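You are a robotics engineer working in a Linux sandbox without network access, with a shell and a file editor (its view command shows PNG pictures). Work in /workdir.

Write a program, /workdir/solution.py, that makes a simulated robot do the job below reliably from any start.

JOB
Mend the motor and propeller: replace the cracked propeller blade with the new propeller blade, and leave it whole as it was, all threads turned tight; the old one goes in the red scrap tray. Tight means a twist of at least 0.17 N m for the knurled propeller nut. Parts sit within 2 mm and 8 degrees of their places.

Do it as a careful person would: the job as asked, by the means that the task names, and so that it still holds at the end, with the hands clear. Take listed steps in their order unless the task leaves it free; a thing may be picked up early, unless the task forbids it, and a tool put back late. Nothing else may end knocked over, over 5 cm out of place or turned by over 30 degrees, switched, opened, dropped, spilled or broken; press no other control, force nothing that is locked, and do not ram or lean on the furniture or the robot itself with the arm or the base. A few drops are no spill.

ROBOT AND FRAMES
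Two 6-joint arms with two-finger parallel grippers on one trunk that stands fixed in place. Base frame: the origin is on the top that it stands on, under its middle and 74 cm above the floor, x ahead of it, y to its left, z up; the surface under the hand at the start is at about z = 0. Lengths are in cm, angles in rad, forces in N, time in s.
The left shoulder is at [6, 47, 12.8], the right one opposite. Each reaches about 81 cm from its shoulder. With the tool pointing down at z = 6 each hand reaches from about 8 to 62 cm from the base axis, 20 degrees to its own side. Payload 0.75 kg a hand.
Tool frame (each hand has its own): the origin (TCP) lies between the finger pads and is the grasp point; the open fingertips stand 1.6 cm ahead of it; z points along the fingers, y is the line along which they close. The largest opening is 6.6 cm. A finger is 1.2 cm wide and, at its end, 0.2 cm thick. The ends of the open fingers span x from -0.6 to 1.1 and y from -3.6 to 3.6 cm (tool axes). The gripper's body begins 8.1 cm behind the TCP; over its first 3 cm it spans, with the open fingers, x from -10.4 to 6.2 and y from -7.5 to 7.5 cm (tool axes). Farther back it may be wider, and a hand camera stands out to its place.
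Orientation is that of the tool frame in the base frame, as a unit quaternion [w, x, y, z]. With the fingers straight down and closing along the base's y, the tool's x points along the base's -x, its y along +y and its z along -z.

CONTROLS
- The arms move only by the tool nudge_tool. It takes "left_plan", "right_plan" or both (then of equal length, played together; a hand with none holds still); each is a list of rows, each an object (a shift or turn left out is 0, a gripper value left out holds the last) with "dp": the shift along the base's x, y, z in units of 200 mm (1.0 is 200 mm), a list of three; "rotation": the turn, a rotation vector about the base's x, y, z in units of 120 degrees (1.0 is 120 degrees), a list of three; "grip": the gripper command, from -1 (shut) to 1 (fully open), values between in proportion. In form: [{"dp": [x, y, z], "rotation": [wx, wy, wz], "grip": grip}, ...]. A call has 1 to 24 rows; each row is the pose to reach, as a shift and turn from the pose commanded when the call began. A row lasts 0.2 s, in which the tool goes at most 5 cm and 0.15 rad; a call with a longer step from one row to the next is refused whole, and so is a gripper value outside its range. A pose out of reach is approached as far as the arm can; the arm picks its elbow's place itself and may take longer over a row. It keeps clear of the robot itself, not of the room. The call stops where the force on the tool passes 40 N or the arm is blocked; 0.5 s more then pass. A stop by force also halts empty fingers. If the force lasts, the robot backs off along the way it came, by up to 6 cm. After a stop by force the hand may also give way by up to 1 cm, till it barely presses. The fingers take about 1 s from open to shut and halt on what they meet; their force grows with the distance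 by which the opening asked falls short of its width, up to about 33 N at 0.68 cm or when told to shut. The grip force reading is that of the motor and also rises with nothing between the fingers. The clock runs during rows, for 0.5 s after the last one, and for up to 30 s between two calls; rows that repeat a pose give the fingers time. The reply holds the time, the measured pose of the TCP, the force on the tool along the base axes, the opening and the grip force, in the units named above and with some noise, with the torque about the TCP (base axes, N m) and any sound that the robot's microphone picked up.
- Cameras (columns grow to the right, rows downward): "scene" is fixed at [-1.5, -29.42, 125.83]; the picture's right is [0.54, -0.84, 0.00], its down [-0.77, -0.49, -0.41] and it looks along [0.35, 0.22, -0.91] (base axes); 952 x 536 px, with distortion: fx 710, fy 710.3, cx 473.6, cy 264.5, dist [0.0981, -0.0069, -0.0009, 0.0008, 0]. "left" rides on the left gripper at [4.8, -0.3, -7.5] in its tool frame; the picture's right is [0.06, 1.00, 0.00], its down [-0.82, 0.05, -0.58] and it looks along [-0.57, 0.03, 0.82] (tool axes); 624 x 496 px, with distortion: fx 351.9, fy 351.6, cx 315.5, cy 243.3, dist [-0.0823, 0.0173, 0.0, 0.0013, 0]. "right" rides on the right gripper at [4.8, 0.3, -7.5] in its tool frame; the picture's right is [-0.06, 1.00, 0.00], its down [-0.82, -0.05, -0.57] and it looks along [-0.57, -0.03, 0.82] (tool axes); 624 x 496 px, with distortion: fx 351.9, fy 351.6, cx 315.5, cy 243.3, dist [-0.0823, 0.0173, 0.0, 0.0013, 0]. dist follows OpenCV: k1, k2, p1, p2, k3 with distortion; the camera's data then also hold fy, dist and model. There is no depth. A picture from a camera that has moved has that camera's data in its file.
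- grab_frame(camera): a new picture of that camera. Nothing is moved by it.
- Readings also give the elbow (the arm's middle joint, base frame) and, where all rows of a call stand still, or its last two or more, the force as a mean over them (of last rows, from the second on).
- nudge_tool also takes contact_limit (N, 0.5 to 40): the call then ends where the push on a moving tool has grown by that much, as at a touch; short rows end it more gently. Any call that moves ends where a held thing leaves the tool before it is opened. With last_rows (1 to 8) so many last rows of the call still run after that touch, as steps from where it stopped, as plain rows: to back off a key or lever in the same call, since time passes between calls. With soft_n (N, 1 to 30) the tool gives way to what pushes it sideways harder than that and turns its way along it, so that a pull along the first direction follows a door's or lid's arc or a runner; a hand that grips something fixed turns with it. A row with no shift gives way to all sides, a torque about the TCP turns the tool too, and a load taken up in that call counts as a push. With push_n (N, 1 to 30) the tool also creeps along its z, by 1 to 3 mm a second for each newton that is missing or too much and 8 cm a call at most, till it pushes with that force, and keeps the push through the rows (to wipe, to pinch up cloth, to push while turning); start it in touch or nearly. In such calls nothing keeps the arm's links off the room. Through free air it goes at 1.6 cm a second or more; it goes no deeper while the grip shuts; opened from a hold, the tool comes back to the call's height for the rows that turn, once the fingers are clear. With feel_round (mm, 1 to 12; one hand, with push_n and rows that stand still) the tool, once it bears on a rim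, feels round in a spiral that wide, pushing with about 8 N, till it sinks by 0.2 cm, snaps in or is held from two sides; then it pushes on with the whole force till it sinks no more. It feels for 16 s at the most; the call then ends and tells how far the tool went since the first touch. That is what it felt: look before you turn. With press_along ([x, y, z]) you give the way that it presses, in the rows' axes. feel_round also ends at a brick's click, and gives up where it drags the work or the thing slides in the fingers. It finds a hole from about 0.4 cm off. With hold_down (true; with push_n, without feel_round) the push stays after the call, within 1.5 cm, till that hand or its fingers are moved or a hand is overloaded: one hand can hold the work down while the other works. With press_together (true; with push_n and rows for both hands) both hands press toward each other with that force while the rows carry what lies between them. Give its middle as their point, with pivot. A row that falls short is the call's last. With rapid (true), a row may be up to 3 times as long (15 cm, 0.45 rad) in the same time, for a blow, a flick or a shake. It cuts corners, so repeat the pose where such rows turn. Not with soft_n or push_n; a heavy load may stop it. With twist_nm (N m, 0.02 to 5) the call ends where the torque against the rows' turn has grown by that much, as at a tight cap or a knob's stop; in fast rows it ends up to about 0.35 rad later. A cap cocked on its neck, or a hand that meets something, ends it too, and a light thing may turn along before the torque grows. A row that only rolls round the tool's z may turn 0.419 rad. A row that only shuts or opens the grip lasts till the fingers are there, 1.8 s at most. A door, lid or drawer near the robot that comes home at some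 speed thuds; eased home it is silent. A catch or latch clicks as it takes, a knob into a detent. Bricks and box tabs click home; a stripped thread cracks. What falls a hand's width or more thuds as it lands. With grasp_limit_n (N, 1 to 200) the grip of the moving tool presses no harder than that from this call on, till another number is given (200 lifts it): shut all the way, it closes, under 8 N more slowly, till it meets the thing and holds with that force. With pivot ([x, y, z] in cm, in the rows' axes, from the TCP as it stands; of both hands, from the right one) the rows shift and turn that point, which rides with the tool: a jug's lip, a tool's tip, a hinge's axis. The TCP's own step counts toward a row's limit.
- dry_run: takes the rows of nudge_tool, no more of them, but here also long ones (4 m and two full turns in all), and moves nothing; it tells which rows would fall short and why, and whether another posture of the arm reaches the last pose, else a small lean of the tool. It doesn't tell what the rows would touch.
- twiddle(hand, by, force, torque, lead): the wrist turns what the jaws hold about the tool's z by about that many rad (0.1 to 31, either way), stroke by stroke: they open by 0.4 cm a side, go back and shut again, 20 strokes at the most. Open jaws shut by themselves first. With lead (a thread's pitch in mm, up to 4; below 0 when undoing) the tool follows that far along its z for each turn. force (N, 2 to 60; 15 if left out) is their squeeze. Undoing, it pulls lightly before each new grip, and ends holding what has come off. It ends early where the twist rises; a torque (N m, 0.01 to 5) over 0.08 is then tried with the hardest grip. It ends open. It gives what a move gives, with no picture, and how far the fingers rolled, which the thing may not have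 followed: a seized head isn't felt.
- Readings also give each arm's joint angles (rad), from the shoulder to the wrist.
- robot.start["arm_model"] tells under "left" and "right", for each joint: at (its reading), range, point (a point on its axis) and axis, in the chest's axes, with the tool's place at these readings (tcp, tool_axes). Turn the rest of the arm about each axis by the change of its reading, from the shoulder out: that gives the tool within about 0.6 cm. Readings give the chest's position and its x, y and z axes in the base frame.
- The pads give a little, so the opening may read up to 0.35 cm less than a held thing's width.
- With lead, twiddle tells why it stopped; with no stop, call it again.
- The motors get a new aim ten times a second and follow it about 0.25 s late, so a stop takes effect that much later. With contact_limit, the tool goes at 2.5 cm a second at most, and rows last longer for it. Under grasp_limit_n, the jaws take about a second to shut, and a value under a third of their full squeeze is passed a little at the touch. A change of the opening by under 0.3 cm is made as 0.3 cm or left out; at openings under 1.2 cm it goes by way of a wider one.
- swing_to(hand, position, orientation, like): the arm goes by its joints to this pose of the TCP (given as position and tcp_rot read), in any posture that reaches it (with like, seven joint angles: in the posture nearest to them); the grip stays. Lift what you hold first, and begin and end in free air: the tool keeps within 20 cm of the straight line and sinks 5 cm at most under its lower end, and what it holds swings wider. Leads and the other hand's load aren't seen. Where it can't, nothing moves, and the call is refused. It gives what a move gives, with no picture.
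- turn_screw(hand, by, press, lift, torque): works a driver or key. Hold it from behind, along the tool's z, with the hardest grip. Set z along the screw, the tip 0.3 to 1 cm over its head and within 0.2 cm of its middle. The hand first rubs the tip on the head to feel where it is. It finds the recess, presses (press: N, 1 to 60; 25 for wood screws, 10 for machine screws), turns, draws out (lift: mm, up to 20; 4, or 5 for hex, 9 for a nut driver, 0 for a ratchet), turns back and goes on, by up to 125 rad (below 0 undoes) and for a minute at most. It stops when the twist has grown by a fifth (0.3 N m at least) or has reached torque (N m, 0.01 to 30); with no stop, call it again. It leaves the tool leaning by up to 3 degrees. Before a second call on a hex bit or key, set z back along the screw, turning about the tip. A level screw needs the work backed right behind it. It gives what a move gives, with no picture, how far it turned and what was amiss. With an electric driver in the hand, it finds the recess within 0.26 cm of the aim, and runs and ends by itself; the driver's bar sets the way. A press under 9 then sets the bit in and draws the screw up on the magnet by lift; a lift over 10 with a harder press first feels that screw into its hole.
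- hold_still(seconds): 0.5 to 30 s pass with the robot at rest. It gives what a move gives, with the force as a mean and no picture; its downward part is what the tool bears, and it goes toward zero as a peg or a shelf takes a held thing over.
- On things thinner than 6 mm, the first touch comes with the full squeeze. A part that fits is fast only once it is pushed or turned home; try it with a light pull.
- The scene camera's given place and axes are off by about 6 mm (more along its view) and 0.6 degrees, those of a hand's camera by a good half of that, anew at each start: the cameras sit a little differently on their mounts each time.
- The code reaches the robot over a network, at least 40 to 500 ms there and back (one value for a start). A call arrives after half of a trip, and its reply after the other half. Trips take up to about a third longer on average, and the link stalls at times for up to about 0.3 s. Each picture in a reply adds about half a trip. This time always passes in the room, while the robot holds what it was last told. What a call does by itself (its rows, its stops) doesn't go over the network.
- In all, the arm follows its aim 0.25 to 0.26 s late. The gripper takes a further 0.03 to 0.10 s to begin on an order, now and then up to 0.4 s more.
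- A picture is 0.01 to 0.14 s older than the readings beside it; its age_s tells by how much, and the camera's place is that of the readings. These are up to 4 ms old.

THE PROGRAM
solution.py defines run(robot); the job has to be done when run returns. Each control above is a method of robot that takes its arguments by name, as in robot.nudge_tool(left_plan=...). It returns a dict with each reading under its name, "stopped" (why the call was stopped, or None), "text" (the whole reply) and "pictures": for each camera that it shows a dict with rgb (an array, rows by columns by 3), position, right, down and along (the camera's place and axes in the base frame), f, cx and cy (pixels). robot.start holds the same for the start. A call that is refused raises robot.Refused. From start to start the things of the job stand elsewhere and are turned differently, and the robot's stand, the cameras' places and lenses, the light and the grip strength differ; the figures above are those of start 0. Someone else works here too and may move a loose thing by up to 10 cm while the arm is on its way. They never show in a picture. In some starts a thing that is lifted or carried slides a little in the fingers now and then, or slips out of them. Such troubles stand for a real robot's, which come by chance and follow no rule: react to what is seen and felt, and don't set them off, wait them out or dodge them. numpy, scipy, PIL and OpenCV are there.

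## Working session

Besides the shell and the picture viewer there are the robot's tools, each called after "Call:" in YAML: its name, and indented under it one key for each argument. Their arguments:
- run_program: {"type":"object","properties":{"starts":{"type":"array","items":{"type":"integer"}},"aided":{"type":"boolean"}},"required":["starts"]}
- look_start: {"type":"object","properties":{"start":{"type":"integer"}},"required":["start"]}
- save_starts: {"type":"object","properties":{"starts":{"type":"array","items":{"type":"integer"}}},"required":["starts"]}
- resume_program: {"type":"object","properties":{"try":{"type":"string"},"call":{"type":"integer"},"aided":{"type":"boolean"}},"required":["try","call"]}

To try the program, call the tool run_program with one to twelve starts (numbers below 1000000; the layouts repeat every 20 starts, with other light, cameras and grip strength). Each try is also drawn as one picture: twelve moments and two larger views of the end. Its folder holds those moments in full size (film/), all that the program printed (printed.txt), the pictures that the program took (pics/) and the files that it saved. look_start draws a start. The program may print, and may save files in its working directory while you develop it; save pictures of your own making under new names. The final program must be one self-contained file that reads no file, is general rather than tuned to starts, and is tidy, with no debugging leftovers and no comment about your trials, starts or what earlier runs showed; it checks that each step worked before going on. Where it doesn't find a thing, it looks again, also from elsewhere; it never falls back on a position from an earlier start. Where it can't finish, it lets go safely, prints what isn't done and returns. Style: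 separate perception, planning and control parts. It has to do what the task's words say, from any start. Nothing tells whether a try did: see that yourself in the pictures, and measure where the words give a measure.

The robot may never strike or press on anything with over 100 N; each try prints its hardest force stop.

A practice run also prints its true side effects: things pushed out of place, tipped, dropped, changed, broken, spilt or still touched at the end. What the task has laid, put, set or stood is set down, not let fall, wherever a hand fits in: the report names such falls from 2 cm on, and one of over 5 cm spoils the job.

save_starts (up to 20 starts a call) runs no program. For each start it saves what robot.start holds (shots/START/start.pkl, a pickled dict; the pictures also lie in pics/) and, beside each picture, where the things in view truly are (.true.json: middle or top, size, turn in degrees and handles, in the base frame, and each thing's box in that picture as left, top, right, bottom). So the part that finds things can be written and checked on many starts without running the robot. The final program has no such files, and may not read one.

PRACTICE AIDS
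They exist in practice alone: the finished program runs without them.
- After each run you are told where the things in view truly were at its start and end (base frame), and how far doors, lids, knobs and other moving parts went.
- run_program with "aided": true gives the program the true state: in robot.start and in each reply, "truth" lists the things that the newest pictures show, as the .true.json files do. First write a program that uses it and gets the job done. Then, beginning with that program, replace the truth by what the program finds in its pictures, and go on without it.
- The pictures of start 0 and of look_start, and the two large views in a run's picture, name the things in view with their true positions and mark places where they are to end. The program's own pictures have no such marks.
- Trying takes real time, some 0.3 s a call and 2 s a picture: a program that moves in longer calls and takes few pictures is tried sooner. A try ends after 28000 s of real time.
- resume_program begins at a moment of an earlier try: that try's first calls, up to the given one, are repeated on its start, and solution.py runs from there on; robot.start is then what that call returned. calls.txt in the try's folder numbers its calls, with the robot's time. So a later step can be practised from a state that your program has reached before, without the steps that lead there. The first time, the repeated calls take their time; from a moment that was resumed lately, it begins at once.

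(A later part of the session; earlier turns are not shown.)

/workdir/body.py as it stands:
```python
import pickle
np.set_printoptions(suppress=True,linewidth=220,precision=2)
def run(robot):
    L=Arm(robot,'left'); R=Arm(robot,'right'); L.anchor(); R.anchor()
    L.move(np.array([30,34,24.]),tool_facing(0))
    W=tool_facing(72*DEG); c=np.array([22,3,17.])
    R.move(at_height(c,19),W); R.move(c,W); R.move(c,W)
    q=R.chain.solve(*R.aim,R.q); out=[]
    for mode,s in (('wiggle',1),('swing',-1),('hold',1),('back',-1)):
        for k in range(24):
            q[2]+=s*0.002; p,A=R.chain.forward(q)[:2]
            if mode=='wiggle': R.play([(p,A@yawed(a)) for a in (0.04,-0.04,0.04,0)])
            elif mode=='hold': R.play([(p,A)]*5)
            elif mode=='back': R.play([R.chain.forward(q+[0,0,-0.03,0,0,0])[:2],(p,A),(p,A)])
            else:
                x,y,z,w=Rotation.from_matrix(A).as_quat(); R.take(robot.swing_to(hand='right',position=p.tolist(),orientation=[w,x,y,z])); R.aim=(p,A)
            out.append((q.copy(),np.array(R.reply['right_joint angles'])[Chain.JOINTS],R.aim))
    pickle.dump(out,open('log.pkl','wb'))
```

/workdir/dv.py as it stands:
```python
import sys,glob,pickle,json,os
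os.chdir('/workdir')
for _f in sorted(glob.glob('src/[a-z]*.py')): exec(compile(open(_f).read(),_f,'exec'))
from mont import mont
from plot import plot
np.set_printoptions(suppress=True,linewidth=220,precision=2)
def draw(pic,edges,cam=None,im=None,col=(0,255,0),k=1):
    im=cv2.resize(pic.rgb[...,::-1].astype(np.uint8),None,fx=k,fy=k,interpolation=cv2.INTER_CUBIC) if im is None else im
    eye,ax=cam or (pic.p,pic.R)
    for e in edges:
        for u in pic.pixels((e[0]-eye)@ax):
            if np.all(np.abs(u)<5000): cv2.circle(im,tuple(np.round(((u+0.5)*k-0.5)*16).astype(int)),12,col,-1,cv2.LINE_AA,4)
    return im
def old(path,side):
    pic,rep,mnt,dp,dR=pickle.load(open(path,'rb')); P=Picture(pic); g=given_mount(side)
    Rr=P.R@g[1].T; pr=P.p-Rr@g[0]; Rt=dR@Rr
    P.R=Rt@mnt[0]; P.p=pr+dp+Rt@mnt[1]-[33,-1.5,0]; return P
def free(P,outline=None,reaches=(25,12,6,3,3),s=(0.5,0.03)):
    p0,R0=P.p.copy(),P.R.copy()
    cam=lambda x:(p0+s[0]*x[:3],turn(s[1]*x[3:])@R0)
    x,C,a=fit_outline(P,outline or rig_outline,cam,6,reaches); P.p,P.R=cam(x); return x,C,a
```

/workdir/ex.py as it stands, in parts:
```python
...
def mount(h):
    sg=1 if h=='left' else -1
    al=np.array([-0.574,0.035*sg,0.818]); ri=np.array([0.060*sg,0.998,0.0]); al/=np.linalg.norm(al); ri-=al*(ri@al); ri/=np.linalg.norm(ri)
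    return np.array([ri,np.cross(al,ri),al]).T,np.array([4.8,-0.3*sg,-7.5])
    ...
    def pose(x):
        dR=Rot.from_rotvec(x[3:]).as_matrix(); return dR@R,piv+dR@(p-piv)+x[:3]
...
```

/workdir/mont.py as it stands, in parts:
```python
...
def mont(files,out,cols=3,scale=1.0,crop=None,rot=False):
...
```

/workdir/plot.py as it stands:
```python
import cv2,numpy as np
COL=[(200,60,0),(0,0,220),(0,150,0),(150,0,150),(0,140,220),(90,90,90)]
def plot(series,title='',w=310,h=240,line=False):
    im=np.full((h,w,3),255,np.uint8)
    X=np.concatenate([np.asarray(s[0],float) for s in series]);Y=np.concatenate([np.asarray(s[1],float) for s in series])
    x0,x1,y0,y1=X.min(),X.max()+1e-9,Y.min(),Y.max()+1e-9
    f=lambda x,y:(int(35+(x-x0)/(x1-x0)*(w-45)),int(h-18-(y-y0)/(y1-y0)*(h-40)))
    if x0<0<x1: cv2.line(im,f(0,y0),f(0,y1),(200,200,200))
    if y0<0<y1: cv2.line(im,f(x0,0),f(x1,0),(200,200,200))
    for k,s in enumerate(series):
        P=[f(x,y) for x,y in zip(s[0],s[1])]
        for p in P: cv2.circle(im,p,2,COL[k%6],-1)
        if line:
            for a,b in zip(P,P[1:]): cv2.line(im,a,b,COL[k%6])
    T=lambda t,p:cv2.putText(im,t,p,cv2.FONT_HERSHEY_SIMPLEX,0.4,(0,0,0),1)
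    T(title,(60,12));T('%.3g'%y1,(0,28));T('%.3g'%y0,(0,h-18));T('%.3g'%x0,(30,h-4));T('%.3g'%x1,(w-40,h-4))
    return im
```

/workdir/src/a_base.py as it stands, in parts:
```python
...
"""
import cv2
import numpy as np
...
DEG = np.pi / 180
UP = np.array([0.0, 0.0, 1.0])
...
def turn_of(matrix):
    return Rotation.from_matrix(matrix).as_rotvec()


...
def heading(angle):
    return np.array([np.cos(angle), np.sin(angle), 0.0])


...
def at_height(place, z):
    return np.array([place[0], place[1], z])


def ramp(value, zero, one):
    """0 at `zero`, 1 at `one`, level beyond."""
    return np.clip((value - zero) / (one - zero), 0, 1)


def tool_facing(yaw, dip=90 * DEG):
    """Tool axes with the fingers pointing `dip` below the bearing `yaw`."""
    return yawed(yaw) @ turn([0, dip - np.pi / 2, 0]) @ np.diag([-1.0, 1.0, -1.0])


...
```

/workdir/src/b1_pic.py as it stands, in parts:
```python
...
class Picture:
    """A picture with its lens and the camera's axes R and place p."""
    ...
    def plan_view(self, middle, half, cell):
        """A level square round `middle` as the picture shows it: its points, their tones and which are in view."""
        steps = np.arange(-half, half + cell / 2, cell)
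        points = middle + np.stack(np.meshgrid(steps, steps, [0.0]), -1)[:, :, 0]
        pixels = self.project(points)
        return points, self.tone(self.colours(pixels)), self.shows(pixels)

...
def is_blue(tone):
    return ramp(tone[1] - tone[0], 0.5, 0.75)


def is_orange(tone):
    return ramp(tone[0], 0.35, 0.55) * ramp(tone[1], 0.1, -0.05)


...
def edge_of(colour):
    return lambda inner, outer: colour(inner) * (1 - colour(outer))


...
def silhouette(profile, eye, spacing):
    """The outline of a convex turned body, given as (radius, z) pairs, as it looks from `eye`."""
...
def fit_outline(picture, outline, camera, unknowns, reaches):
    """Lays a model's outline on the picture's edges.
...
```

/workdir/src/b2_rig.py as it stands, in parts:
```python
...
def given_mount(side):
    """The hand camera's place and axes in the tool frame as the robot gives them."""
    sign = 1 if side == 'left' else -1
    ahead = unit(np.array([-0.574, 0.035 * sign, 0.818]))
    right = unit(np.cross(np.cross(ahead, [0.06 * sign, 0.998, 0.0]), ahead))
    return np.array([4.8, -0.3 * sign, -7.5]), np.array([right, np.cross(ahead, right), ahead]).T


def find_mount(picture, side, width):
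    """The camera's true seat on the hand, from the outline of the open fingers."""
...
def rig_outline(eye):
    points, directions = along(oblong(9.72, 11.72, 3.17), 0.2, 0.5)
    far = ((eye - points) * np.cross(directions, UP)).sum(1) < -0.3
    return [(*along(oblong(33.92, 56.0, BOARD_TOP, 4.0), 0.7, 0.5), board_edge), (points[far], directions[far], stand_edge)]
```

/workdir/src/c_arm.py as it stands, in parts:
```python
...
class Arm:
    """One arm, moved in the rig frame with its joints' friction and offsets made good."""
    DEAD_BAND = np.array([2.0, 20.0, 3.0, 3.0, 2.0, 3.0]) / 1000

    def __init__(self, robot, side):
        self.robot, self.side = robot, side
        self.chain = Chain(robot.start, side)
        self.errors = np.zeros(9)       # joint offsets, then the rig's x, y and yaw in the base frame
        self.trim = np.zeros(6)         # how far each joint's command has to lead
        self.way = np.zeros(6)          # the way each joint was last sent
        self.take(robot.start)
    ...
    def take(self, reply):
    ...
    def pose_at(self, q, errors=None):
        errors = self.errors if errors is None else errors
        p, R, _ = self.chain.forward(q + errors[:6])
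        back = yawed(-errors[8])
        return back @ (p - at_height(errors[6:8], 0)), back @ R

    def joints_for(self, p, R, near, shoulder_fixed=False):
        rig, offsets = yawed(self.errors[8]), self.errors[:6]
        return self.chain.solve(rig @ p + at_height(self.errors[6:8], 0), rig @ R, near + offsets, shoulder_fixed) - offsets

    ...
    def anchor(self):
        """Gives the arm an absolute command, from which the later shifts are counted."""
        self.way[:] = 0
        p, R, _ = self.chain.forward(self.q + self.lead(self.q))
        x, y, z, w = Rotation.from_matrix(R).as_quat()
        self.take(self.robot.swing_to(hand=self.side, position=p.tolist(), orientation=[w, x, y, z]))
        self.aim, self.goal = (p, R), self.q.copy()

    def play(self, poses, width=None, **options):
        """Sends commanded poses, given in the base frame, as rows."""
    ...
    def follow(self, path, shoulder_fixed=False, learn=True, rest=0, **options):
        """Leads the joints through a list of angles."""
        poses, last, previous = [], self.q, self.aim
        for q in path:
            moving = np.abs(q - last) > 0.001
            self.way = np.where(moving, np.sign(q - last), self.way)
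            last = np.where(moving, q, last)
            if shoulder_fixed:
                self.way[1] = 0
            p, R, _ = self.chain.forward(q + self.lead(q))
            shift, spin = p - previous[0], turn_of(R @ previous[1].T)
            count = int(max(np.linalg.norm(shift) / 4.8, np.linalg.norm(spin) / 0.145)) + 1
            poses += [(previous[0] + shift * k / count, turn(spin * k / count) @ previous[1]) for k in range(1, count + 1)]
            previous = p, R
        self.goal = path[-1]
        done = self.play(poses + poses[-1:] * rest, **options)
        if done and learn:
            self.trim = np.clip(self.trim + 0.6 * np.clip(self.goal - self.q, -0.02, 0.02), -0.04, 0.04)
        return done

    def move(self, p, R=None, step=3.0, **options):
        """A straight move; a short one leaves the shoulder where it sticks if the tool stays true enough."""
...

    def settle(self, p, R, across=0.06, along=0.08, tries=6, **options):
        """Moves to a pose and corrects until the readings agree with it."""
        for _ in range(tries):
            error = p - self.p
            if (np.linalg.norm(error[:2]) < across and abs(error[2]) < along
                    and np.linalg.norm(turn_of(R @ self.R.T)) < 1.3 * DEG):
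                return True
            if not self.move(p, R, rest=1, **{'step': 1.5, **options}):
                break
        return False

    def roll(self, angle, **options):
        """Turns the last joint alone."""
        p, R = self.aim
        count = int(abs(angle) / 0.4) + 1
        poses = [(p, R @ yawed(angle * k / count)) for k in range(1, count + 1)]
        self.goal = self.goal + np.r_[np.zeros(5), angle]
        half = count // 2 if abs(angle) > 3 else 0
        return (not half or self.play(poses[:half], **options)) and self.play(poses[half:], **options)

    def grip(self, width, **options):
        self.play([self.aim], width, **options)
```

```bash
cd /workdir; python3 - <<'E'
s=open('src/c_arm.py').read()
s=s.replace("DEAD_BAND = np.array([2.0, 20.0, 3.0, 3.0, 2.0, 3.0]) / 1000","DEAD_BAND = np.array([0.002, 0.02, 0.0, 0.002, 0.0, 0.002])")
s=s.replace("self.trim + 0.6 * np.clip","self.trim + 0.35 * np.clip")
a=s.index("    def settle(");b=s.index("    def roll(")
s=s[:a]+'''    def swing(self, p, R, seed=None, **options):
        """A move by the joints, which is safe where the wrist passes through straight."""
        goal = self.joints_for(p, R, self.q if seed is None else seed)
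        count = int(np.abs(goal - self.q).max() / 0.1) + 1
        return self.follow([self.q + (goal - self.q) * k / count for k in range(1, count + 1)], **options)

    def settle(self, p, R, across=0.1, upright=0.1, tries=10, **options):
        """Moves to a pose and corrects until the readings agree with it."""
        for left in range(tries, -1, -1):
            error = p - self.p
            if (np.linalg.norm(error[:2]) < across and abs(error[2]) < upright
                    and np.linalg.norm(turn_of(R @ self.R.T)) < 1.5 * DEG):
                return True
            if not left or not self.move(p, R, rest=1, **{'step': 1.5, **options}):
                return False

    def sink(self, p, R, give=0.5, step=0.5):
        """Lowers the aim stepwise to p, or until the tool stays `give` above it; returns the tool's height."""
        level = self.p[2]
        while level > p[2] and self.p[2] - level < give:
            level = max(level - step, p[2])
            if not self.move(at_height(p, level), R, learn=False, rest=1):
                break
        return self.p[2]

'''+s[b:]
s=s.rstrip('\n')+'''


class Hand(Arm):
    """An arm that learns from its camera where it truly is."""
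    DRIFT = np.diag(np.r_[[0.004] * 6, 0.03, 0.03, 0.001] ** 2)

    def __init__(self, robot, side):
        super().__init__(robot, side)
        self.mount = given_mount(side)
        self.spread = np.diag(np.r_[[0.04] * 6, 1.5, 1.5, 0.06] ** 2)

    def camera_at(self, errors=None):
        p, R = self.pose_at(self.q, errors)
        return p + R @ self.mount[0], R @ self.mount[1]

    def snap(self):
        picture = Picture(self.robot.grab_frame(camera=self.side)['pictures'][self.side])
        picture.p, picture.R = self.camera_at()
        return picture

    def look(self, outline=rig_outline, reaches=(12, 6, 3, 3)):
        """A new picture; the rig's edges in it correct the hand's pose."""
        picture, root = self.snap(), np.linalg.cholesky(self.spread + self.DRIFT)
        x, spread, picture.agreeing = fit_outline(picture, outline, lambda x: self.camera_at(self.errors + root @ x), 9, reaches)
        self.errors, self.spread = self.errors + root @ x, root @ spread @ root.T
        picture.p, picture.R = self.camera_at()
        return picture


'''
open('src/c_arm.py','w').write(s)
E
cat >> src/b2_rig.py <<'E'
def fresh_rig_outline(eye):
    """The rig before any work, with the spinner in its place."""
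    points, directions = silhouette(SPINNER.profile, eye - SPINNER.seat * UP, 0.3)
    return rig_outline(eye) + [(points + SPINNER.seat * UP, directions, edge_of(is_orange))]


def ring_mean(values, inner, outer, cell):
    """For each cell of a plan view, the mean of the values in a ring round it."""
    steps = np.arange(-int(outer / cell), int(outer / cell) + 1) * cell
    radius = np.hypot(*np.meshgrid(steps, steps))
    ring = ((radius >= inner) & (radius <= outer)).astype(np.float32)
    return cv2.filter2D(values.astype(np.float32), -1, ring / ring.sum(), borderType=cv2.BORDER_CONSTANT)


def find_rig(picture, middle, half):
    """Roughly where the motor's axis is: an orange spinner above a blue stand."""
    points, tone, shown = picture.plan_view(at_height(middle, 12.5), half, 0.25)
    orange = ring_mean(is_orange(tone) * shown, 0, 2.6, 0.25)
    _, tone, shown = picture.plan_view(at_height(middle, 3.2), half, 0.25)
    score = orange * ramp(ring_mean(is_blue(tone) * shown, 3.0, 5.5, 0.25), 0.0, 0.25)
    return at_height(points.reshape(-1, 3)[score.argmax()], 0) if score.max() > 0.3 else None


E
cat > src/a_dims.py <<'E'
# ---------------------------------------------------------------------------
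# Dimensions
# ---------------------------------------------------------------------------
FINGER = np.array([[-1.574, 0.403, -2.5], [-0.101, -0.017, 1.472], [0.875, 0.032, 1.602], [1.551, 1.775, -2.0]])
PINCH = np.array([0.33, 0.0, 1.55])     # the middle between the fingertips, in the tool frame
BOARD_TOP = 1.2

# A turned part: its foot's height on the motor, its (radius, height) profile, and the fingertips' height on it.
Part = namedtuple('Part', 'name seat profile bite')
SPINNER = Part('spinner', 10.85, ((2.47, 0), (2.47, 0.8), (2.4, 1.6), (2.22, 2.4), (1.95, 3.1), (1.63, 3.7),
                                  (1.26, 4.2), (0.88, 4.6), (0.55, 4.85), (0.05, 5.0)), 0.5)
NUT = Part('nut', 12.0, ((1.23, 0), (1.23, 1.1)), 0.15)
WASHER = Part('washer', 11.4, ((0.9, 0), (0.9, 0.6)), 0.1)
BACK_PLATE = Part('back plate', 10.5, ((2.5, 0), (2.5, 0.4)), -0.1)
HUB_PLATE = Part('hub plate', 9.8, ((2.2, 0), (2.2, 0.7)), 0.25)


E
sed -i 's/^import cv2$/from collections import namedtuple\n\nimport cv2/' src/a_base.py
mkdir -p dev; cat > dev/harness.py <<'E'
import pickle,base64,sys
np.set_printoptions(suppress=True,linewidth=220,precision=2)
class Proxy:
    def __init__(s,robot,n=0): s._r=robot; s.n=n; s.start=robot.start; s.Refused=robot.Refused; s.last=robot.start; s.truth=robot.start.get('truth'); s.t=0
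    def __getattr__(s,k):
        f=getattr(s._r,k)
        def g(**kw):
            s.n+=1; r=f(**kw)
            if r.get('truth'): s.truth=r['truth']
            if 't' in r: s.last=r; s.t=r['t']
            if r.get('stopped'): print('  STOP',s.n,r['stopped'])
            ex=[l for l in r['text'].split('\n') if not l.startswith(('left','right','chest','t:','truth','taken')) and l.strip()]
            if ex and not r.get('stopped'): print('  TEXT',s.n,'|'.join(ex)[:300])
            return r
        return g
    def __reduce__(s): return (type(None),())
def show(h,tag=''):
    print(f'{tag} #{h.robot.n} t{h.robot.t:.0f} {h.side[0]} p',h.p,'tilt',np.degrees(h.R[:2,2]).round(1),'F',h.force,'M',h.moment,'w',h.width,h.squeeze)
def truth(job,*keys):
    T=job.robot.truth or []; ax=getattr(job,'true_axis',np.zeros(3))
    for t in T:
        if 'centre' in t and any(k in t['name'] for k in keys): print('   T',t['name'][-22:],np.array(t['centre'])-ax,t.get('yaw'),t.get('tilt'),t.get('foot_top_z'))
def keep(pic,name,h=None):
    d={k:v for k,v in pic.__dict__.items() if k!='rgb'}; d['rgb']=pic.rgb.astype(np.uint8)
    if h is not None: d.update(tool=h.pose_at(h.q),width=h.width,truth=h.robot.truth,n=h.robot.n)
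    pickle.dump(d,open(name+'.pkl','wb'))
def _pack(o):
    if isinstance(o,(Hand,Chain,Job)): return ('obj',type(o).__name__,{k:_pack(v) for k,v in o.__dict__.items() if k not in('robot','reply')})
    if isinstance(o,Part): return ('part',o.name)
    if type(o) is dict: return ('dict',[(_pack(k),_pack(v)) for k,v in o.items()])
    return ('raw',o)
def _unpack(d,robot):
    if d[0]=='raw': return d[1]
    if d[0]=='part': return [p for p in globals().values() if isinstance(p,Part) and p.name==d[1]][0]
    if d[0]=='dict': return {_unpack(k,robot):_unpack(v,robot) for k,v in d[1]}
    o=object.__new__(globals()[d[1]]); o.__dict__.update({k:_unpack(v,robot) for k,v in d[2].items()}); o.robot=robot; o.reply=robot.start; return o
def checkpoint(job,name):
    job.right.play([job.right.aim])
    pickle.dump((job.robot.n,_pack(job)),open('cp_'+name+'.pkl','wb')); print('CP',name,job.robot.n)
def begin(robot):
    if 'STATE' in globals():
        n,d=pickle.loads(base64.b64decode(STATE)); return _unpack(d,Proxy(robot,n))
    job=Job(Proxy(robot))
    for t in robot.start.get('truth') or []:
        if t['name']=='motor stand': job.true_axis=np.r_[t['centre'][:2],0]
    return job
E
cat > mk.sh <<'E'
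#!/bin/bash
# mk.sh [run_dir checkpoint]
( cat src/[a-z]*.py dev/harness.py; if [ -n "$1" ]; then echo "STATE='$(base64 -w0 runs/$1*/cp_$2.pkl)'"; fi; cat body.py ) > solution.py && python3 -c "import solution"
E
cat >> dv.py <<'E'
def load(path):
    d=pickle.load(open(path,'rb')); P=object.__new__(Picture); P.__dict__.update(d); P.rgb=P.rgb.astype(np.float32); return P
def sheet(paths,cols=3,scale=1.0,crop=None,out='tmp/m.png'):
    ims=[]
    for f in paths:
        im=load(f).rgb[...,::-1].astype(np.uint8)
        if crop: im=im[crop[1]:crop[3],crop[0]:crop[2]]
        im=cv2.resize(np.ascontiguousarray(im),None,fx=scale,fy=scale,interpolation=cv2.INTER_CUBIC if scale>1 else cv2.INTER_AREA)
        cv2.putText(im,os.path.basename(f)[:-4],(4,14),cv2.FONT_HERSHEY_SIMPLEX,0.5,(0,255,0),1); ims.append(im)
    mont(ims,out,cols)
E
cat > sh.py <<'E'
exec(open('/workdir/dv.py').read())
import argparse
a=argparse.ArgumentParser();a.add_argument('run');a.add_argument('f',nargs='+');a.add_argument('-c',type=int,default=3);a.add_argument('-s',type=float,default=.8);a.add_argument('--crop')
a=a.parse_args()
sheet([p for f in a.f for p in sorted(glob.glob(f'runs/{a.run}*/{f}.pkl'))],a.c,a.s,[int(x) for x in a.crop.split(',')] if a.crop else None)
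E
cat > tmp/t5.py <<'E'
exec(open('/workdir/dv.py').read())
for s in range(20):
    st=pickle.load(open(f'shots/{s}/start.pkl','rb'))
    print(s,[find_rig(Picture(st['pictures'][c]),[35,0],35) for c in ('scene','left','right')])
E
python3 tmp/t5.py
```

```text
0 [array([32.75, -2.25,  0.  ]), array([31.75, -2.5 ,  0.  ]), array([31.5, -1.5,  0. ])]
1 [array([32.5, -6. ,  0. ]), array([32.75, -5.75,  0.  ]), array([33.25, -5.75,  0.  ])]
2 [array([31.5, -1.5,  0. ]), array([32.5, -1.5,  0. ]), array([33.  , -3.75,  0.  ])]
3 [array([31.75, -5.25,  0.  ]), array([31.5, -6.5,  0. ]), array([33. , -6.5,  0. ])]
4 [array([32.25, -1.5 ,  0.  ]), array([33.25, -2.25,  0.  ]), array([32.75, -1.75,  0.  ])]
5 [array([30.  , -5.25,  0.  ]), array([32.75, -1.  ,  0.  ]), array([32., -2.,  0.])]
6 [array([33.25, -1.75,  0.  ]), array([33.25, -1.75,  0.  ]), array([34.25, -3.75,  0.  ])]
7 [array([32.25, -2.  ,  0.  ]), array([32.  , -0.25,  0.  ]), array([33.5, -3.5,  0. ])]
8 [array([34.25, -1.  ,  0.  ]), array([32.5 , -1.25,  0.  ]), array([32., -2.,  0.])]
9 [array([31.25, -0.25,  0.  ]), array([32.5 , -2.75,  0.  ]), array([33.  , -2.25,  0.  ])]
10 [array([33.75, -2.5 ,  0.  ]), array([32.5, -1.5,  0. ]), array([33.5 , -1.75,  0.  ])]
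11 [array([32.5 , -6.75,  0.  ]), array([33.5 , -5.75,  0.  ]), array([33.25, -6.75,  0.  ])]
12 [array([34.75, -0.25,  0.  ]), array([33.75, -1.  ,  0.  ]), array([32., -2.,  0.])]
13 [array([29.5, -4.5,  0. ]), array([34.,  0.,  0.]), array([32.5, -1.5,  0. ])]
14 [array([32.75, -1.75,  0.  ]), array([31.75, -4.  ,  0.  ]), array([32.5, -1. ,  0. ])]
15 [array([32.  , -2.75,  0.  ]), array([31.75, -1.5 ,  0.  ]), array([33.75, -0.75,  0.  ])]
16 [array([31.5, -1.5,  0. ]), array([33.  , -1.75,  0.  ]), array([32.25, -1.  ,  0.  ])]
17 [array([33.  , -3.25,  0.  ]), array([32.75, -0.75,  0.  ]), array([33.25, -2.  ,  0.  ])]
18 [array([33.25, -2.75,  0.  ]), array([31.75, -6.5 ,  0.  ]), array([33., -8.,  0.])]
19 [array([33., -2.,  0.]), array([33.5,  0.5,  0. ]), array([33.  , -1.75,  0.  ])]
```

```bash
cd /workdir; cat > tmp/t6.py <<'E'
exec(open('/workdir/dv.py').read())
import time
class Fake:
    def __init__(s,st): s.start=st
    def grab_frame(s,camera): return s.start
for s in range(20):
    st=pickle.load(open(f'shots/{s}/start.pkl','rb')); o=[]
    for side in ('left','right'):
        h=Hand(Fake(st),side); h.mount=find_mount(h.snap(),side,h.width)
        h.errors[6:8]=find_rig(h.snap(),[35,0],35)[:2]
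        t=time.time();P=h.look(fresh_rig_outline,(50,35,20,12,6,3,3))
        o+= [P.agreeing,h.errors[6:8].round(1),round(h.errors[8]/DEG,1),np.abs(h.errors[:6]).max().round(3)]
    print(s,*o,round(time.time()-t,2))
E
python3 tmp/t6.py
```

```text
0 [0.67 0.3  0.95] [32.2 -1.3] -0.4 0.062 [0.74 0.21 0.93] [32.7 -1.8] 2.1 0.069 0.15
1 [0.61 0.34 0.83] [32.8 -6.4] 0.2 0.013 [0.68 0.25 0.99] [32.7 -6.3] 0.4 0.025 0.16
2 [0.64 0.31 0.95] [32.9 -1.5] 0.1 0.021 [0.63 0.27 0.97] [33.6 -1.5] -0.7 0.033 0.16
3 [0.65 0.31 0.61] [32.7 -6.3] -0.4 0.088 [0.63 0.2  0.76] [32.7 -6.3] -0.7 0.038 0.16
4 [0.63 0.29 0.56] [32.3 -1.9] 0.8 0.052 [0.61 0.3  0.72] [33.  -1.5] -0.5 0.015 0.17
5 [0.6  0.3  0.58] [33.1 -1.5] 0.3 0.008 [0.61 0.26 0.93] [33.2 -1.5] 1.7 0.021 0.18
6 [0.68 0.34 0.93] [33.  -1.6] 1.6 0.033 [0.58 0.27 0.99] [34.2 -1.4] -3.4 0.037 0.17
7 [0.62 0.26 0.82] [33.7 -1.3] -1.4 0.052 [0.7  0.3  0.82] [33.8 -1.4] -1.2 0.085 0.21
8 [0.72 0.33 1.  ] [33.  -1.5] -0.5 0.02 [0.63 0.27 0.8 ] [32.7 -1.6] 0.9 0.045 0.19
9 [0.68 0.31 0.65] [32.2 -1.7] -1.5 0.045 [0.71 0.29 0.96] [32.9 -1.5] -0.2 0.007 0.2
10 [0.75 0.34 0.9 ] [33.  -1.6] 1.0 0.007 [0.73 0.29 0.71] [32.9 -1.4] -1.2 0.015 0.21
11 [0.61 0.41 0.93] [33.3 -6.7] 1.2 0.039 [0.71 0.3  0.97] [33.  -6.3] -1.6 0.011 0.19
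12 [0.63 0.43 0.81] [32.8 -1.2] 0.1 0.046 [0.58 0.19 0.96] [33.2 -1.6] 1.1 0.05 0.18
13 [0.66 0.34 0.15] [32.9 -1.3] 2.2 0.083 [0.61 0.29 0.92] [33.3 -1.5] -0.8 0.046 0.19
14 [0.73 0.32 0.92] [31.5 -1.8] -1.0 0.062 [0.72 0.26 0.93] [32.4 -1.5] 0.7 0.019 0.14
15 [0.67 0.29 0.59] [32.2 -1.8] -1.4 0.014 [0.62 0.29 1.  ] [32.9 -1.2] -2.4 0.021 0.16
16 [0.61 0.34 0.94] [32.9 -1.4] -0.5 0.021 [0.66 0.27 0.39] [32.3 -1.4] -2.0 0.03 0.16
17 [0.67 0.35 0.83] [33.  -1.4] -0.3 0.055 [0.63 0.28 0.76] [33.6 -1.4] -2.7 0.04 0.1
18 [0.72 0.31 0.93] [32.3 -6.8] -3.4 0.019 [0.71 0.3  0.95] [33.8 -6.9] -1.1 0.037 0.11
19 [0.66 0.33 0.9 ] [33.1 -1.5] -0.7 0.068 [0.62 0.29 0.95] [33.3 -1.4] -3.5 0.069 0.16
```

```bash
cd /workdir; cat > src/e_job.py <<'E'
# ---------------------------------------------------------------------------
# The job
# ---------------------------------------------------------------------------
def pinching(point, R):
    """The TCP's place when the middle between the fingertips is at `point`."""
    return point - R @ PINCH


class Job:
    def __init__(self, robot):
        self.robot = robot
        self.left, self.right = Hand(robot, 'left'), Hand(robot, 'right')
        self.axis = np.zeros(3)

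    def get_bearings(self):
        for hand in (self.left, self.right):
            hand.anchor()
            picture = hand.snap()
            hand.mount = find_mount(picture, hand.side, hand.width)
            picture.p, picture.R = hand.camera_at()
            hand.errors[6:8] = find_rig(picture, [35, 0], 35)[:2]
            hand.look(fresh_rig_outline, (50, 35, 20, 12, 6, 3, 3))

    def hold_bell(self):
        hand, side = self.left, 120 * DEG
        pose = lambda out, z, dip: (out * heading(side) + z * UP, tool_facing(side - np.pi, dip * DEG))
        hand.move(*pose(8, 20, 80))
        hand.look(fresh_rig_outline, (25, 12, 6, 3, 3))
        hand.swing(*pose(8, 16, 55), width=5.8)
        keep(hand.look(fresh_rig_outline, (20, 12, 6, 3, 3)), 'l0', hand)
        hand.swing(*pose(7.5, 8.5, 14))
        keep(hand.look(fresh_rig_outline), 'l1', hand)
        hand.settle(*pose(4.5, 6.6, 12), across=0.2, upright=0.2)
        keep(hand.look(fresh_rig_outline), 'l2', hand)
        show(hand,'pre')
        hand.settle(*pose(4.0, 6.6, 12), across=0.1, upright=0.15)
        print(hand.settle(*pose(1.15, 6.55, 12), across=0.1, upright=0.15))
        keep(hand.look(fresh_rig_outline), 'l3', hand)
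        show(hand,'at')
        hand.grip(0)
        show(hand,'grip')


E
cat > body.py <<'E'
def run(robot):
    job=begin(robot); L,R=job.left,job.right
    job.get_bearings(); job.hold_bell()
    W=tool_facing(60*DEG)
    R.move(pinching(at_height([0,0],18),W),W); keep(R.look(fresh_rig_outline,(25,12,6,3,3)),'r0',R); truth(job,'bell','blade')
    print(R.settle(pinching(at_height([0,0],16),W),W)); keep(R.look(),'r1',R); show(R)
    print(R.settle(pinching(at_height([0,0],SPINNER.seat+SPINNER.bite),W),W)); keep(R.look(),'r2',R); show(R)
    R.grip(0); show(R,'grip'); keep(R.look(),'r3',R)
    R.move(pinching(at_height([0,0],15.5),W),W,step=0.6); show(R,'up'); keep(R.look(),'r4',R); truth(job,'bell','spinner')
    V=tool_facing(0); spot=np.array([-9.5,-24,0])
    R.move(pinching(at_height(spot,15),V),V); keep(R.look(),'r5',R)
    R.settle(pinching(at_height(spot,3.5),V),V); keep(R.look(),'r6',R); show(R)
    R.sink(pinching(at_height(spot,0),V),V); show(R,'sunk'); R.grip(6.6)
    R.move(pinching(at_height(spot,8),V),V); keep(R.look(),'r7',R);truth(job,'spinner')
    R.move(pinching(at_height(spot,15),V),V)
    R.move(pinching(at_height([0,0],15.5),W),W); keep(R.look(),'r8',R)
    checkpoint(job,'nut')
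E
./mk.sh
```

```text
(no output)
```

Call:
run_program:
  starts: [0]
  aided: true

```text
start 0: the program ran to its end; ended at 62 s after 64 calls; force stops 0; side effects: motor bell is still touched; picture: runs/017_start0/film.png
truly, at the start (base frame, cm): black cross mount middle [33.0, -1.5, 4.8], turned -90.0 degrees; red motor bell middle [33.0, -1.5, 8.8], turned -90.0 degrees; silver drive collar middle [33.0, -1.5, 8.2], turned -90.0 degrees; grey propeller hub middle [33.0, -1.5, 9.2], turned 180.0 degrees; propeller blade middle [41.5, 16.4, 1.5], turned -90.0 degrees; propeller blade middle [36.1, -6.8, 9.3], turned -60.0 degrees; propeller blade middle [36.1, 3.8, 9.3], turned 60.0 degrees; blue hub plate middle [33.0, -1.5, 10.1], turned -90.0 degrees; white spinner back plate middle [33.0, -1.5, 10.9], turned -90.0 degrees; orange spinner middle [33.0, -1.5, 13.3], turned -90.0 degrees; cracked propeller blade middle [26.9, -1.5, 9.3], turned -180.0 degrees; red scrap tray top [45.5, -20.5, 1.6], turned 90.0 degrees; motor stand middle [33.0, -1.5, 3.0], turned -90.0 degrees; red scrap tray middle [45.5, -20.5, 2.3], turned -90.0 degrees; motor building board middle [37.0, -1.5, 0.6], turned -90.0 degrees; blue club t-shirt middle [30.0, -48.2, 5.3], its own corners (two of the hem, then the upper outer ends) [[42.1, -46.1, 5.5], [41.7, -52.6, 5.0], [33.0, -55.3, 5.1], [33.5, -41.0, 5.3]], the middle of its top edge [42.6, -48.2, 4.9], 27% lying open
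truly, at the end (base frame, cm): black cross mount middle [33.0, -1.5, 4.8], turned -90.0 degrees; copper wound stator middle [33.0, -1.6, 5.6], turned -90.0 degrees; red motor bell middle [33.0, -1.6, 9.0], turned -90.0 degrees; silver drive collar middle [33.0, -1.6, 8.4], turned -90.0 degrees; grey propeller hub middle [33.0, -1.6, 9.4], turned 180.0 degrees; propeller blade middle [41.5, 16.4, 1.5], turned -90.0 degrees; propeller blade middle [36.1, -7.0, 9.6], turned -60.0 degrees; propeller blade middle [36.1, 3.6, 9.6], turned 60.0 degrees; blue hub plate middle [33.0, -1.6, 10.4], turned -90.0 degrees; white spinner back plate middle [33.0, -1.6, 11.2], turned -90.0 degrees; knurled propeller nut middle [33.0, -1.6, 12.8], turned -90.0 degrees; orange spinner middle [23.4, -25.6, 3.7], turned -150.0 degrees; cracked propeller blade middle [26.9, -1.7, 9.5], turned -179.0 degrees; red scrap tray top [45.5, -20.5, 1.6], turned 90.0 degrees; motor stand middle [33.0, -1.5, 3.0], turned -90.0 degrees; motor building board middle [37.0, -1.5, 0.6], turned -90.0 degrees
pre #15 t13 l p [-2.37  4.12  6.42] tilt [ 28.  -48.6] F [-2.7  2.4  0.6] M [0.18 0.12 0.03] w 5.8 0.1
True
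at #23 t20 l p [-0.62  1.26  6.25] tilt [ 28.  -48.2] F [-1.8  2.2 -1.6] M [ 0.    0.03 -0.01] w 5.8 0.0
grip #24 t22 l p [-0.58  1.21  6.34] tilt [ 28.1 -48.3] F [-0.2  2.2 -0.2] M [ 0.14  0.1  -0.09] w 4.09 32.9
   T red motor bell [0.  0.  8.9] -90.0 0 [4.7, 13.1]
   T propeller blade [ 8.5 17.9  1.5] -90.0 5 [0.8, 2.2]
   T propeller blade [ 3.1 -5.4  9.4] -60.0 1 [9.0, 9.9]
   T propeller blade [3.1 5.2 9.4] 60.0 1 [9.0, 9.9]
   T racked propeller blade [-6.1 -0.1  9.4] -179.0 1 [8.9, 9.9]
True
 #33 t31 r p [ 0.22  0.31 17.5 ] tilt [-0.4 -0.2] F [3.1 5.7 3.2] M [-0.12  0.14  0.  ] w 6.6 0.1
True
 #38 t35 r p [ 0.2   0.29 12.87] tilt [-0.  -0.2] F [-4.5 -6.3 -2.6] M [ 0.08 -0.1   0.01] w 6.6 0.1
grip #39 t37 r p [ 0.24  0.3  13.  ] tilt [-0.2  0.1] F [1.7 4.2 1.1] M [-0.15 -0.03 -0.01] w 4.9 33.0
  TEXT 41 heard: pop
up #41 t39 r p [ 0.23  0.16 16.89] tilt [-0.4 -0.2] F [ -6.5 -11.   -4.2] M [ 0.12 -0.08 -0.06] w 4.9 33.3
   T red motor bell [ 0.  -0.1  9. ] -90.0 0 [4.8, 13.2]
   T ite spinner back plate [ 0.  -0.1 11.1] -90.0 0 [10.7, 11.6]
   T orange spinner [ 0.  -0.2 17.4] -90.0 0 [14.9, 19.9]
 #52 t50 r p [ -9.17 -24.14   5.06] tilt [0.  0.1] F [ 0.8  1.8 -3.5] M [ 0.09 -0.12  0.05] w 4.9 32.9
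sunk #57 t55 r p [ -9.17 -24.09   3.12] tilt [0.6 0.3] F [ -8.6 -10.8  27.1] M [-0.02  0.05  0.04] w 4.9 32.8
   T ite spinner back plate [ 0.  -0.1 11.2] -90.0 0 [10.7, 11.6]
   T orange spinner [ -9.6 -24.1   3.7] -150.0 0 [1.2, 6.2]
CP nut 64
```

```bash
cd /workdir; python3 sh.py 017 l2 l3 r3 r4 r6 r7 -c 3 -s 0.7; python3 - <<'E'
exec(open('/workdir/dv.py').read())
for f in sorted(glob.glob('runs/017_start0/[lr]?.pkl')): P=load(f); print(f[-6:-4],P.agreeing,P.tool[0])
E
```

```text
l0 [0.61 0.55 0.79] [-3.79  6.82 16.53]
l1 [0.32 0.45 0.44] [-3.55  6.48  8.56]
l2 [0.02 0.1  0.3 ] [-2.37  4.12  6.42]
l3 [0.07 0.02 0.18] [-0.62  1.26  6.25]
r0 [0.6  0.26 0.58] [-0.38  0.15 18.75]
r1 [0.59 0.25] [ 0.22  0.31 17.5 ]
r2 [0.57 0.12] [ 0.2   0.29 12.87]
r3 [0.5  0.11] [ 0.26  0.31 13.  ]
r4 [0.54 0.21] [ 0.21  0.14 16.92]
r5 [0.56 0.  ] [ -8.78 -23.83  17.  ]
r6 [0.56 0.  ] [ -9.17 -24.14   5.06]
r7 [0.63 0.  ] [ -9.19 -24.14   9.1 ]
r8 [0.57 0.23] [-0.23  0.25 17.34]
```

View /workdir/tmp/m.png

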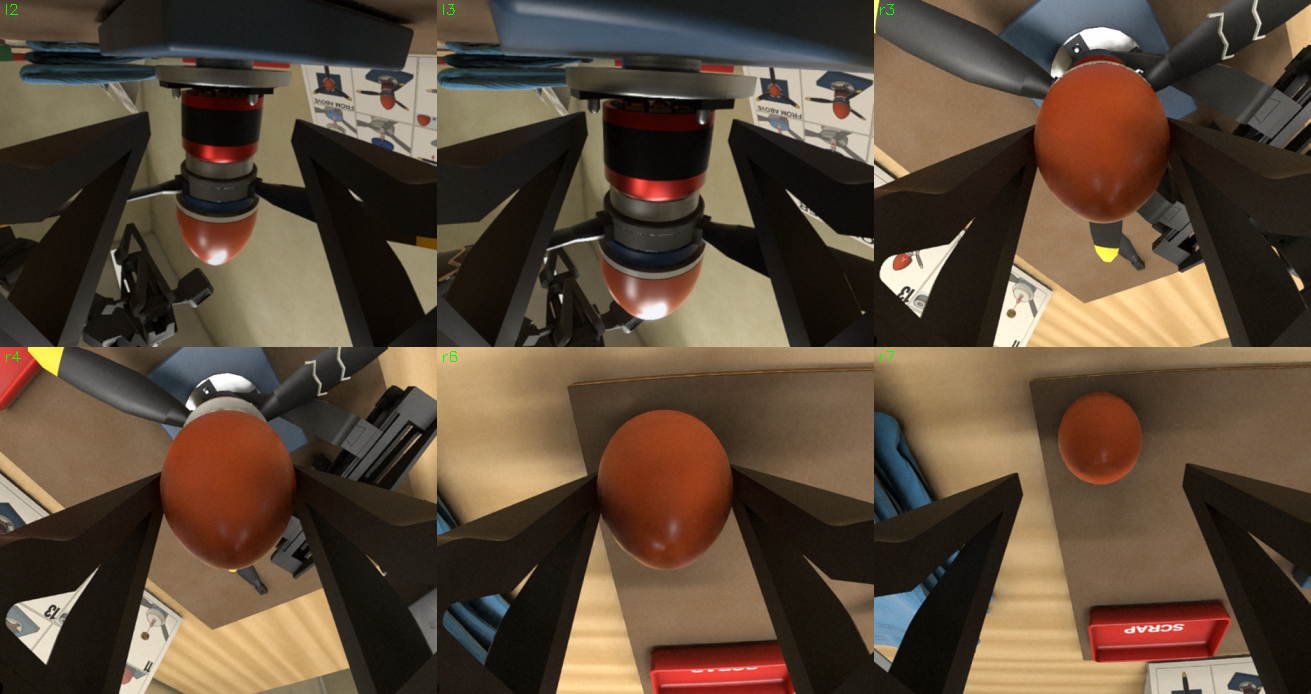

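```bash
cd /workdir; cat > body.py <<'E'
def run(robot):
    job=begin(robot); L,R=job.left,job.right
    L.play([(L.aim[0]-0.5*UP,L.aim[1])]); show(L,'preload'); R.look(); truth(job,'bell')
    W=tool_facing(60*DEG); W0=tool_facing(60*DEG-2.6); ax=np.array([0,-0.1,0]); z=12.15
    R.settle(ax+17.2*UP,W); keep(R.look(),'n0',R)
    R.roll(2.6,width=3.8); keep(R.look(),'n1',R)
    for k in range(11):
        ok=R.settle(ax+(z+1.55)*UP,W0,across=0.08,upright=0.12); show(R,f'pre{k} {ok}')
        R.grip(0); R.roll(-5.2); z+=0.125; show(R,'turned')
        if k>=5:
            p,A=R.aim; z0=R.p[2]; L.take(R.reply); l0=L.p[2]
            R.play([(p+0.5*UP,A),(p+1.2*UP,A)]); L.take(R.reply); print('  pull',R.p[2]-z0,L.p[2]-l0,R.force,L.force)
            keep(R.look(),f'p{k}',R); truth(job,'nut','bell')
            if R.p[2]-z0>0.9: break
            R.play([(p,A)])
        R.grip(3.8); R.roll(5.2)
    checkpoint(job,'nutoff')
E
./mk.sh 017 nut
```

```text
(no output)
```

Call:
resume_program:
  try: "017_start0"
  call: 64
  aided: true

```text
start 0: the program ran to its end; ended at 186 s after 100 calls; force stops 0; side effects: motor bell is still touched; prop nut is still touched; picture: runs/018_start0/film.png
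truly, at the start (base frame, cm): black cross mount middle [33.0, -1.5, 4.8], turned -90.0 degrees; red motor bell middle [33.0, -1.5, 8.8], turned -90.0 degrees; silver drive collar middle [33.0, -1.5, 8.2], turned -90.0 degrees; grey propeller hub middle [33.0, -1.5, 9.2], turned 180.0 degrees; propeller blade middle [41.5, 16.4, 1.5], turned -90.0 degrees; propeller blade middle [36.1, -6.8, 9.3], turned -60.0 degrees; propeller blade middle [36.1, 3.8, 9.3], turned 60.0 degrees; blue hub plate middle [33.0, -1.5, 10.1], turned -90.0 degrees; white spinner back plate middle [33.0, -1.5, 10.9], turned -90.0 degrees; orange spinner middle [33.0, -1.5, 13.3], turned -90.0 degrees; cracked propeller blade middle [26.9, -1.5, 9.3], turned -180.0 degrees; red scrap tray top [45.5, -20.5, 1.6], turned 90.0 degrees; motor stand middle [33.0, -1.5, 3.0], turned -90.0 degrees; red scrap tray middle [45.5, -20.5, 2.3], turned -90.0 degrees; motor building board middle [37.0, -1.5, 0.6], turned -90.0 degrees; blue club t-shirt middle [30.0, -48.2, 5.3], its own corners (two of the hem, then the upper outer ends) [[42.1, -46.1, 5.5], [41.7, -52.6, 5.0], [33.0, -55.3, 5.1], [33.5, -41.0, 5.3]], the middle of its top edge [42.6, -48.2, 4.9], 27% lying open
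truly, at the end (base frame, cm): black cross mount middle [33.0, -1.6, 4.8], turned -90.0 degrees; red motor bell middle [33.1, -1.7, 8.8], turned -92.0 degrees; silver drive collar middle [33.1, -1.7, 8.2], turned -92.0 degrees; grey propeller hub middle [33.1, -1.7, 9.2], turned 178.0 degrees; propeller blade middle [41.6, 16.3, 1.5], turned -91.0 degrees; propeller blade middle [36.0, -7.1, 9.2], turned -62.0 degrees; propeller blade middle [36.3, 3.5, 9.1], turned 58.0 degrees; white spinner back plate middle [33.0, -1.7, 11.0], turned -92.0 degrees; brass washer middle [33.0, -1.7, 11.7], turned -91.0 degrees; knurled propeller nut middle [33.1, -1.7, 14.4], turned 128.0 degrees; orange spinner middle [23.4, -25.6, 3.7], turned -150.0 degrees; cracked propeller blade middle [26.9, -1.6, 9.2], turned 179.0 degrees; red scrap tray top [45.5, -20.5, 1.6], turned 90.0 degrees; motor stand middle [33.0, -1.6, 3.0], turned -90.0 degrees; motor building board middle [37.0, -1.5, 0.6], turned -90.0 degrees; red scrap tray middle [45.5, -20.5, 2.3], turned -90.0 degrees
 [-2.   5.1  2. ] M [ 0.32  0.18 -0.06] w 4.09 32.8
   T red motor bell [ 0.  -0.1  9.1] -90.0 1 [4.9, 13.3]
pre0 True #80 t76 r p [-0.06 -0.14 13.64] tilt [-0.4 -0.7] F [1.2 3.2 0.1] M [-0.05  0.09 -0.01] w 3.79 0.0
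turned #83 t81 r p [ 0.08 -0.09 13.65] tilt [-0.2 -0.6] F [-0.1  1.7 -0.5] M [ 0.27 -0.06 -0.08] w 2.38 32.7
pre1 True #88 t88 r p [ 0.03 -0.16 13.85] tilt [-0.4 -0.5] F [ 0.1 -0.8  0.1] M [-0.11  0.04 -0.03] w 3.78 0.2
turned #91 t93 r p [ 0.03 -0.09 13.93] tilt [-0.3 -0.2] F [7.1 9.  7.9] M [-0.28  0.04  0.  ] w 2.38 32.7
pre2 True #104 t108 r p [ 0.02 -0.09 13.94] tilt [ 0.1 -0.5] F [-0.9 -2.4 -1.6] M [ 0.09 -0.09  0.02] w 3.78 0.0
turned #107 t113 r p [ 0.05 -0.08 14.05] tilt [-0.  -0.3] F [-3.3 -4.5  1.4] M [ 0.3  -0.1  -0.06] w 2.35 32.6
pre3 True #115 t122 r p [ 0.02 -0.11 14.13] tilt [-0.2 -0.4] F [-4.7 -7.2 -2.5] M [ 0.15 -0.05  0.  ] w 3.76 0.0
turned #118 t127 r p [ 0.06 -0.09 14.35] tilt [ 0.1 -0.1] F [5.1 7.6 8.1] M [-0.17  0.12  0.02] w 2.33 32.5
pre4 True #129 t140 r p [-0.03 -0.13 14.21] tilt [-0.2 -0.3] F [2.  3.4 1.6] M [-0.12  0.04  0.03] w 3.83 0.0
turned #132 t145 r p [ 0.03 -0.12 14.31] tilt [-0.1 -0.3] F [ 1.1  1.2 -0.3] M [-0.02 -0.04 -0.06] w 2.33 33.0
pre5 True #138 t153 r p [ 0.01 -0.1  14.44] tilt [-0.  -0.3] F [-4.8 -6.3 -3. ] M [ 0.11 -0.12  0.  ] w 3.83 0.1
turned #141 t158 r p [ 0.08 -0.09 14.56] tilt [-0.1 -0.2] F [1.7 1.3 3.6] M [-0.21  0.02 -0.03] w 2.33 33.3
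  pull 0.22928450535149558 0.2086557193095615 [ -7.  -13.  -15.8] [-2.9  6.4  4.3]
   T red motor bell [ 0.  -0.2  9. ] -91.0 1 [4.8, 13.2]
   T knurled propeller nut [ 0.  -0.1 13.4] -108.0 1 [12.8, 14.0]
pre6 True #149 t167 r p [ 0.05 -0.13 14.48] tilt [ 0.1 -0.1] F [1.3 2.3 0.9] M [-0.07  0.07  0.02] w 3.83 0.1
turned #152 t172 r p [-0.02 -0.1  14.56] tilt [-0.1 -0.1] F [-3.  -4.4 -0.2] M [ 0.07  0.06 -0.04] w 2.34 33.4
  pull 0.2434743998084219 0.2269960723358615 [ -7.8 -10.1 -15.4] [-2.   3.7  4.8]
   T red motor bell [ 0.1 -0.1  9. ] -91.0 1 [4.8, 13.2]
   T knurled propeller nut [ 0.2 -0.1 13.5] -170.0 1 [12.9, 14.1]
pre7 True #158 t179 r p [ 0.06 -0.15 14.68] tilt [ 0.3 -0. ] F [3.9 5.1 2.8] M [-0.15  0.02  0.03] w 3.84 0.1
turned #161 t184 r p [-0.05 -0.11 14.69] tilt [ 0.2 -0. ] F [-0.9 -0.4  0.9] M [-0.02  0.06 -0.04] w 2.35 33.3
  pull 1.1051507926213677 0.010803013730757982 [-3.9 -7.1 -2.7] [ 0.6  0.1 -1.2]
   T red motor bell [ 0.1 -0.2  8.8] -92.0 0 [4.6, 13.0]
   T knurled propeller nut [ 0.1 -0.2 14.4] 128.0 0 [13.9, 15.0]
CP nutoff 164
```

```bash
cd /workdir; cat > body.py <<'E'
def run(robot):
    job=begin(robot); L,R=job.left,job.right
    W=tool_facing(60*DEG); V=tool_facing(0); ax=np.array([0.08,-0.1,0])
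    def park(part,spot,n):
        R.move(pinching(at_height(ax,15.3),R.pose_at(R.goal)[1]),step=0.8); R.swing(pinching(at_height(ax,15.3),W),W); keep(R.look(),n+'_up',R); truth(job,part.name.split()[-1])
        R.move(pinching(at_height(spot,14),V),V); R.look()
        R.settle(pinching(at_height(spot,3.0),V),V,across=0.2,upright=0.3); keep(R.look(),n+'_low',R)
        R.sink(pinching(at_height(spot,0),V),V,give=0.4,step=0.4); show(R,'sunk'); R.grip(6.6)
        R.move(pinching(at_height(spot,4),V),V); keep(R.look(),n+'_p4',R)
        R.move(pinching(at_height(spot,8),V),V); keep(R.look(),n+'_p8',R);truth(job,part.name.split()[-1])
        R.move(pinching(at_height(spot,15),V),V)
        R.move(pinching(at_height(ax,15.5),W),W); R.look()
    def take(part,n):
        R.settle(pinching(at_height(ax,14.0),W),W,across=0.2,upright=0.3); keep(R.look(),n+'_hover',R)
        ok=R.settle(pinching(at_height(ax,part.seat+part.bite),W),W,width=min(6.6,2*part.profile[0][0]+1.6)); keep(R.look(),n+'_at',R); show(R,f'at {ok}')
        R.grip(0); show(R,'grip'); keep(R.look(),n+'_grip',R)
    park(NUT,[-3,-24],'nut')
    take(WASHER,'washer'); park(WASHER,[2,-24],'washer')
    take(BACK_PLATE,'white'); park(BACK_PLATE,[-9.5,-15],'white')
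    take(HUB_PLATE,'blue'); park(HUB_PLATE,[-2,-16],'blue')
    R.settle(pinching(at_height(ax,14.0),W),W,across=0.2,upright=0.3); keep(R.look(),'hub_w',R)
    B=tool_facing(np.pi)
    R.swing(pinching(np.array([-3.5,0,14]),B),B); keep(R.look(),'hub_b',R); truth(job,'blade','hub')
    checkpoint(job,'hub')
E
./mk.sh 018 nutoff
```

```text
(no output)
```

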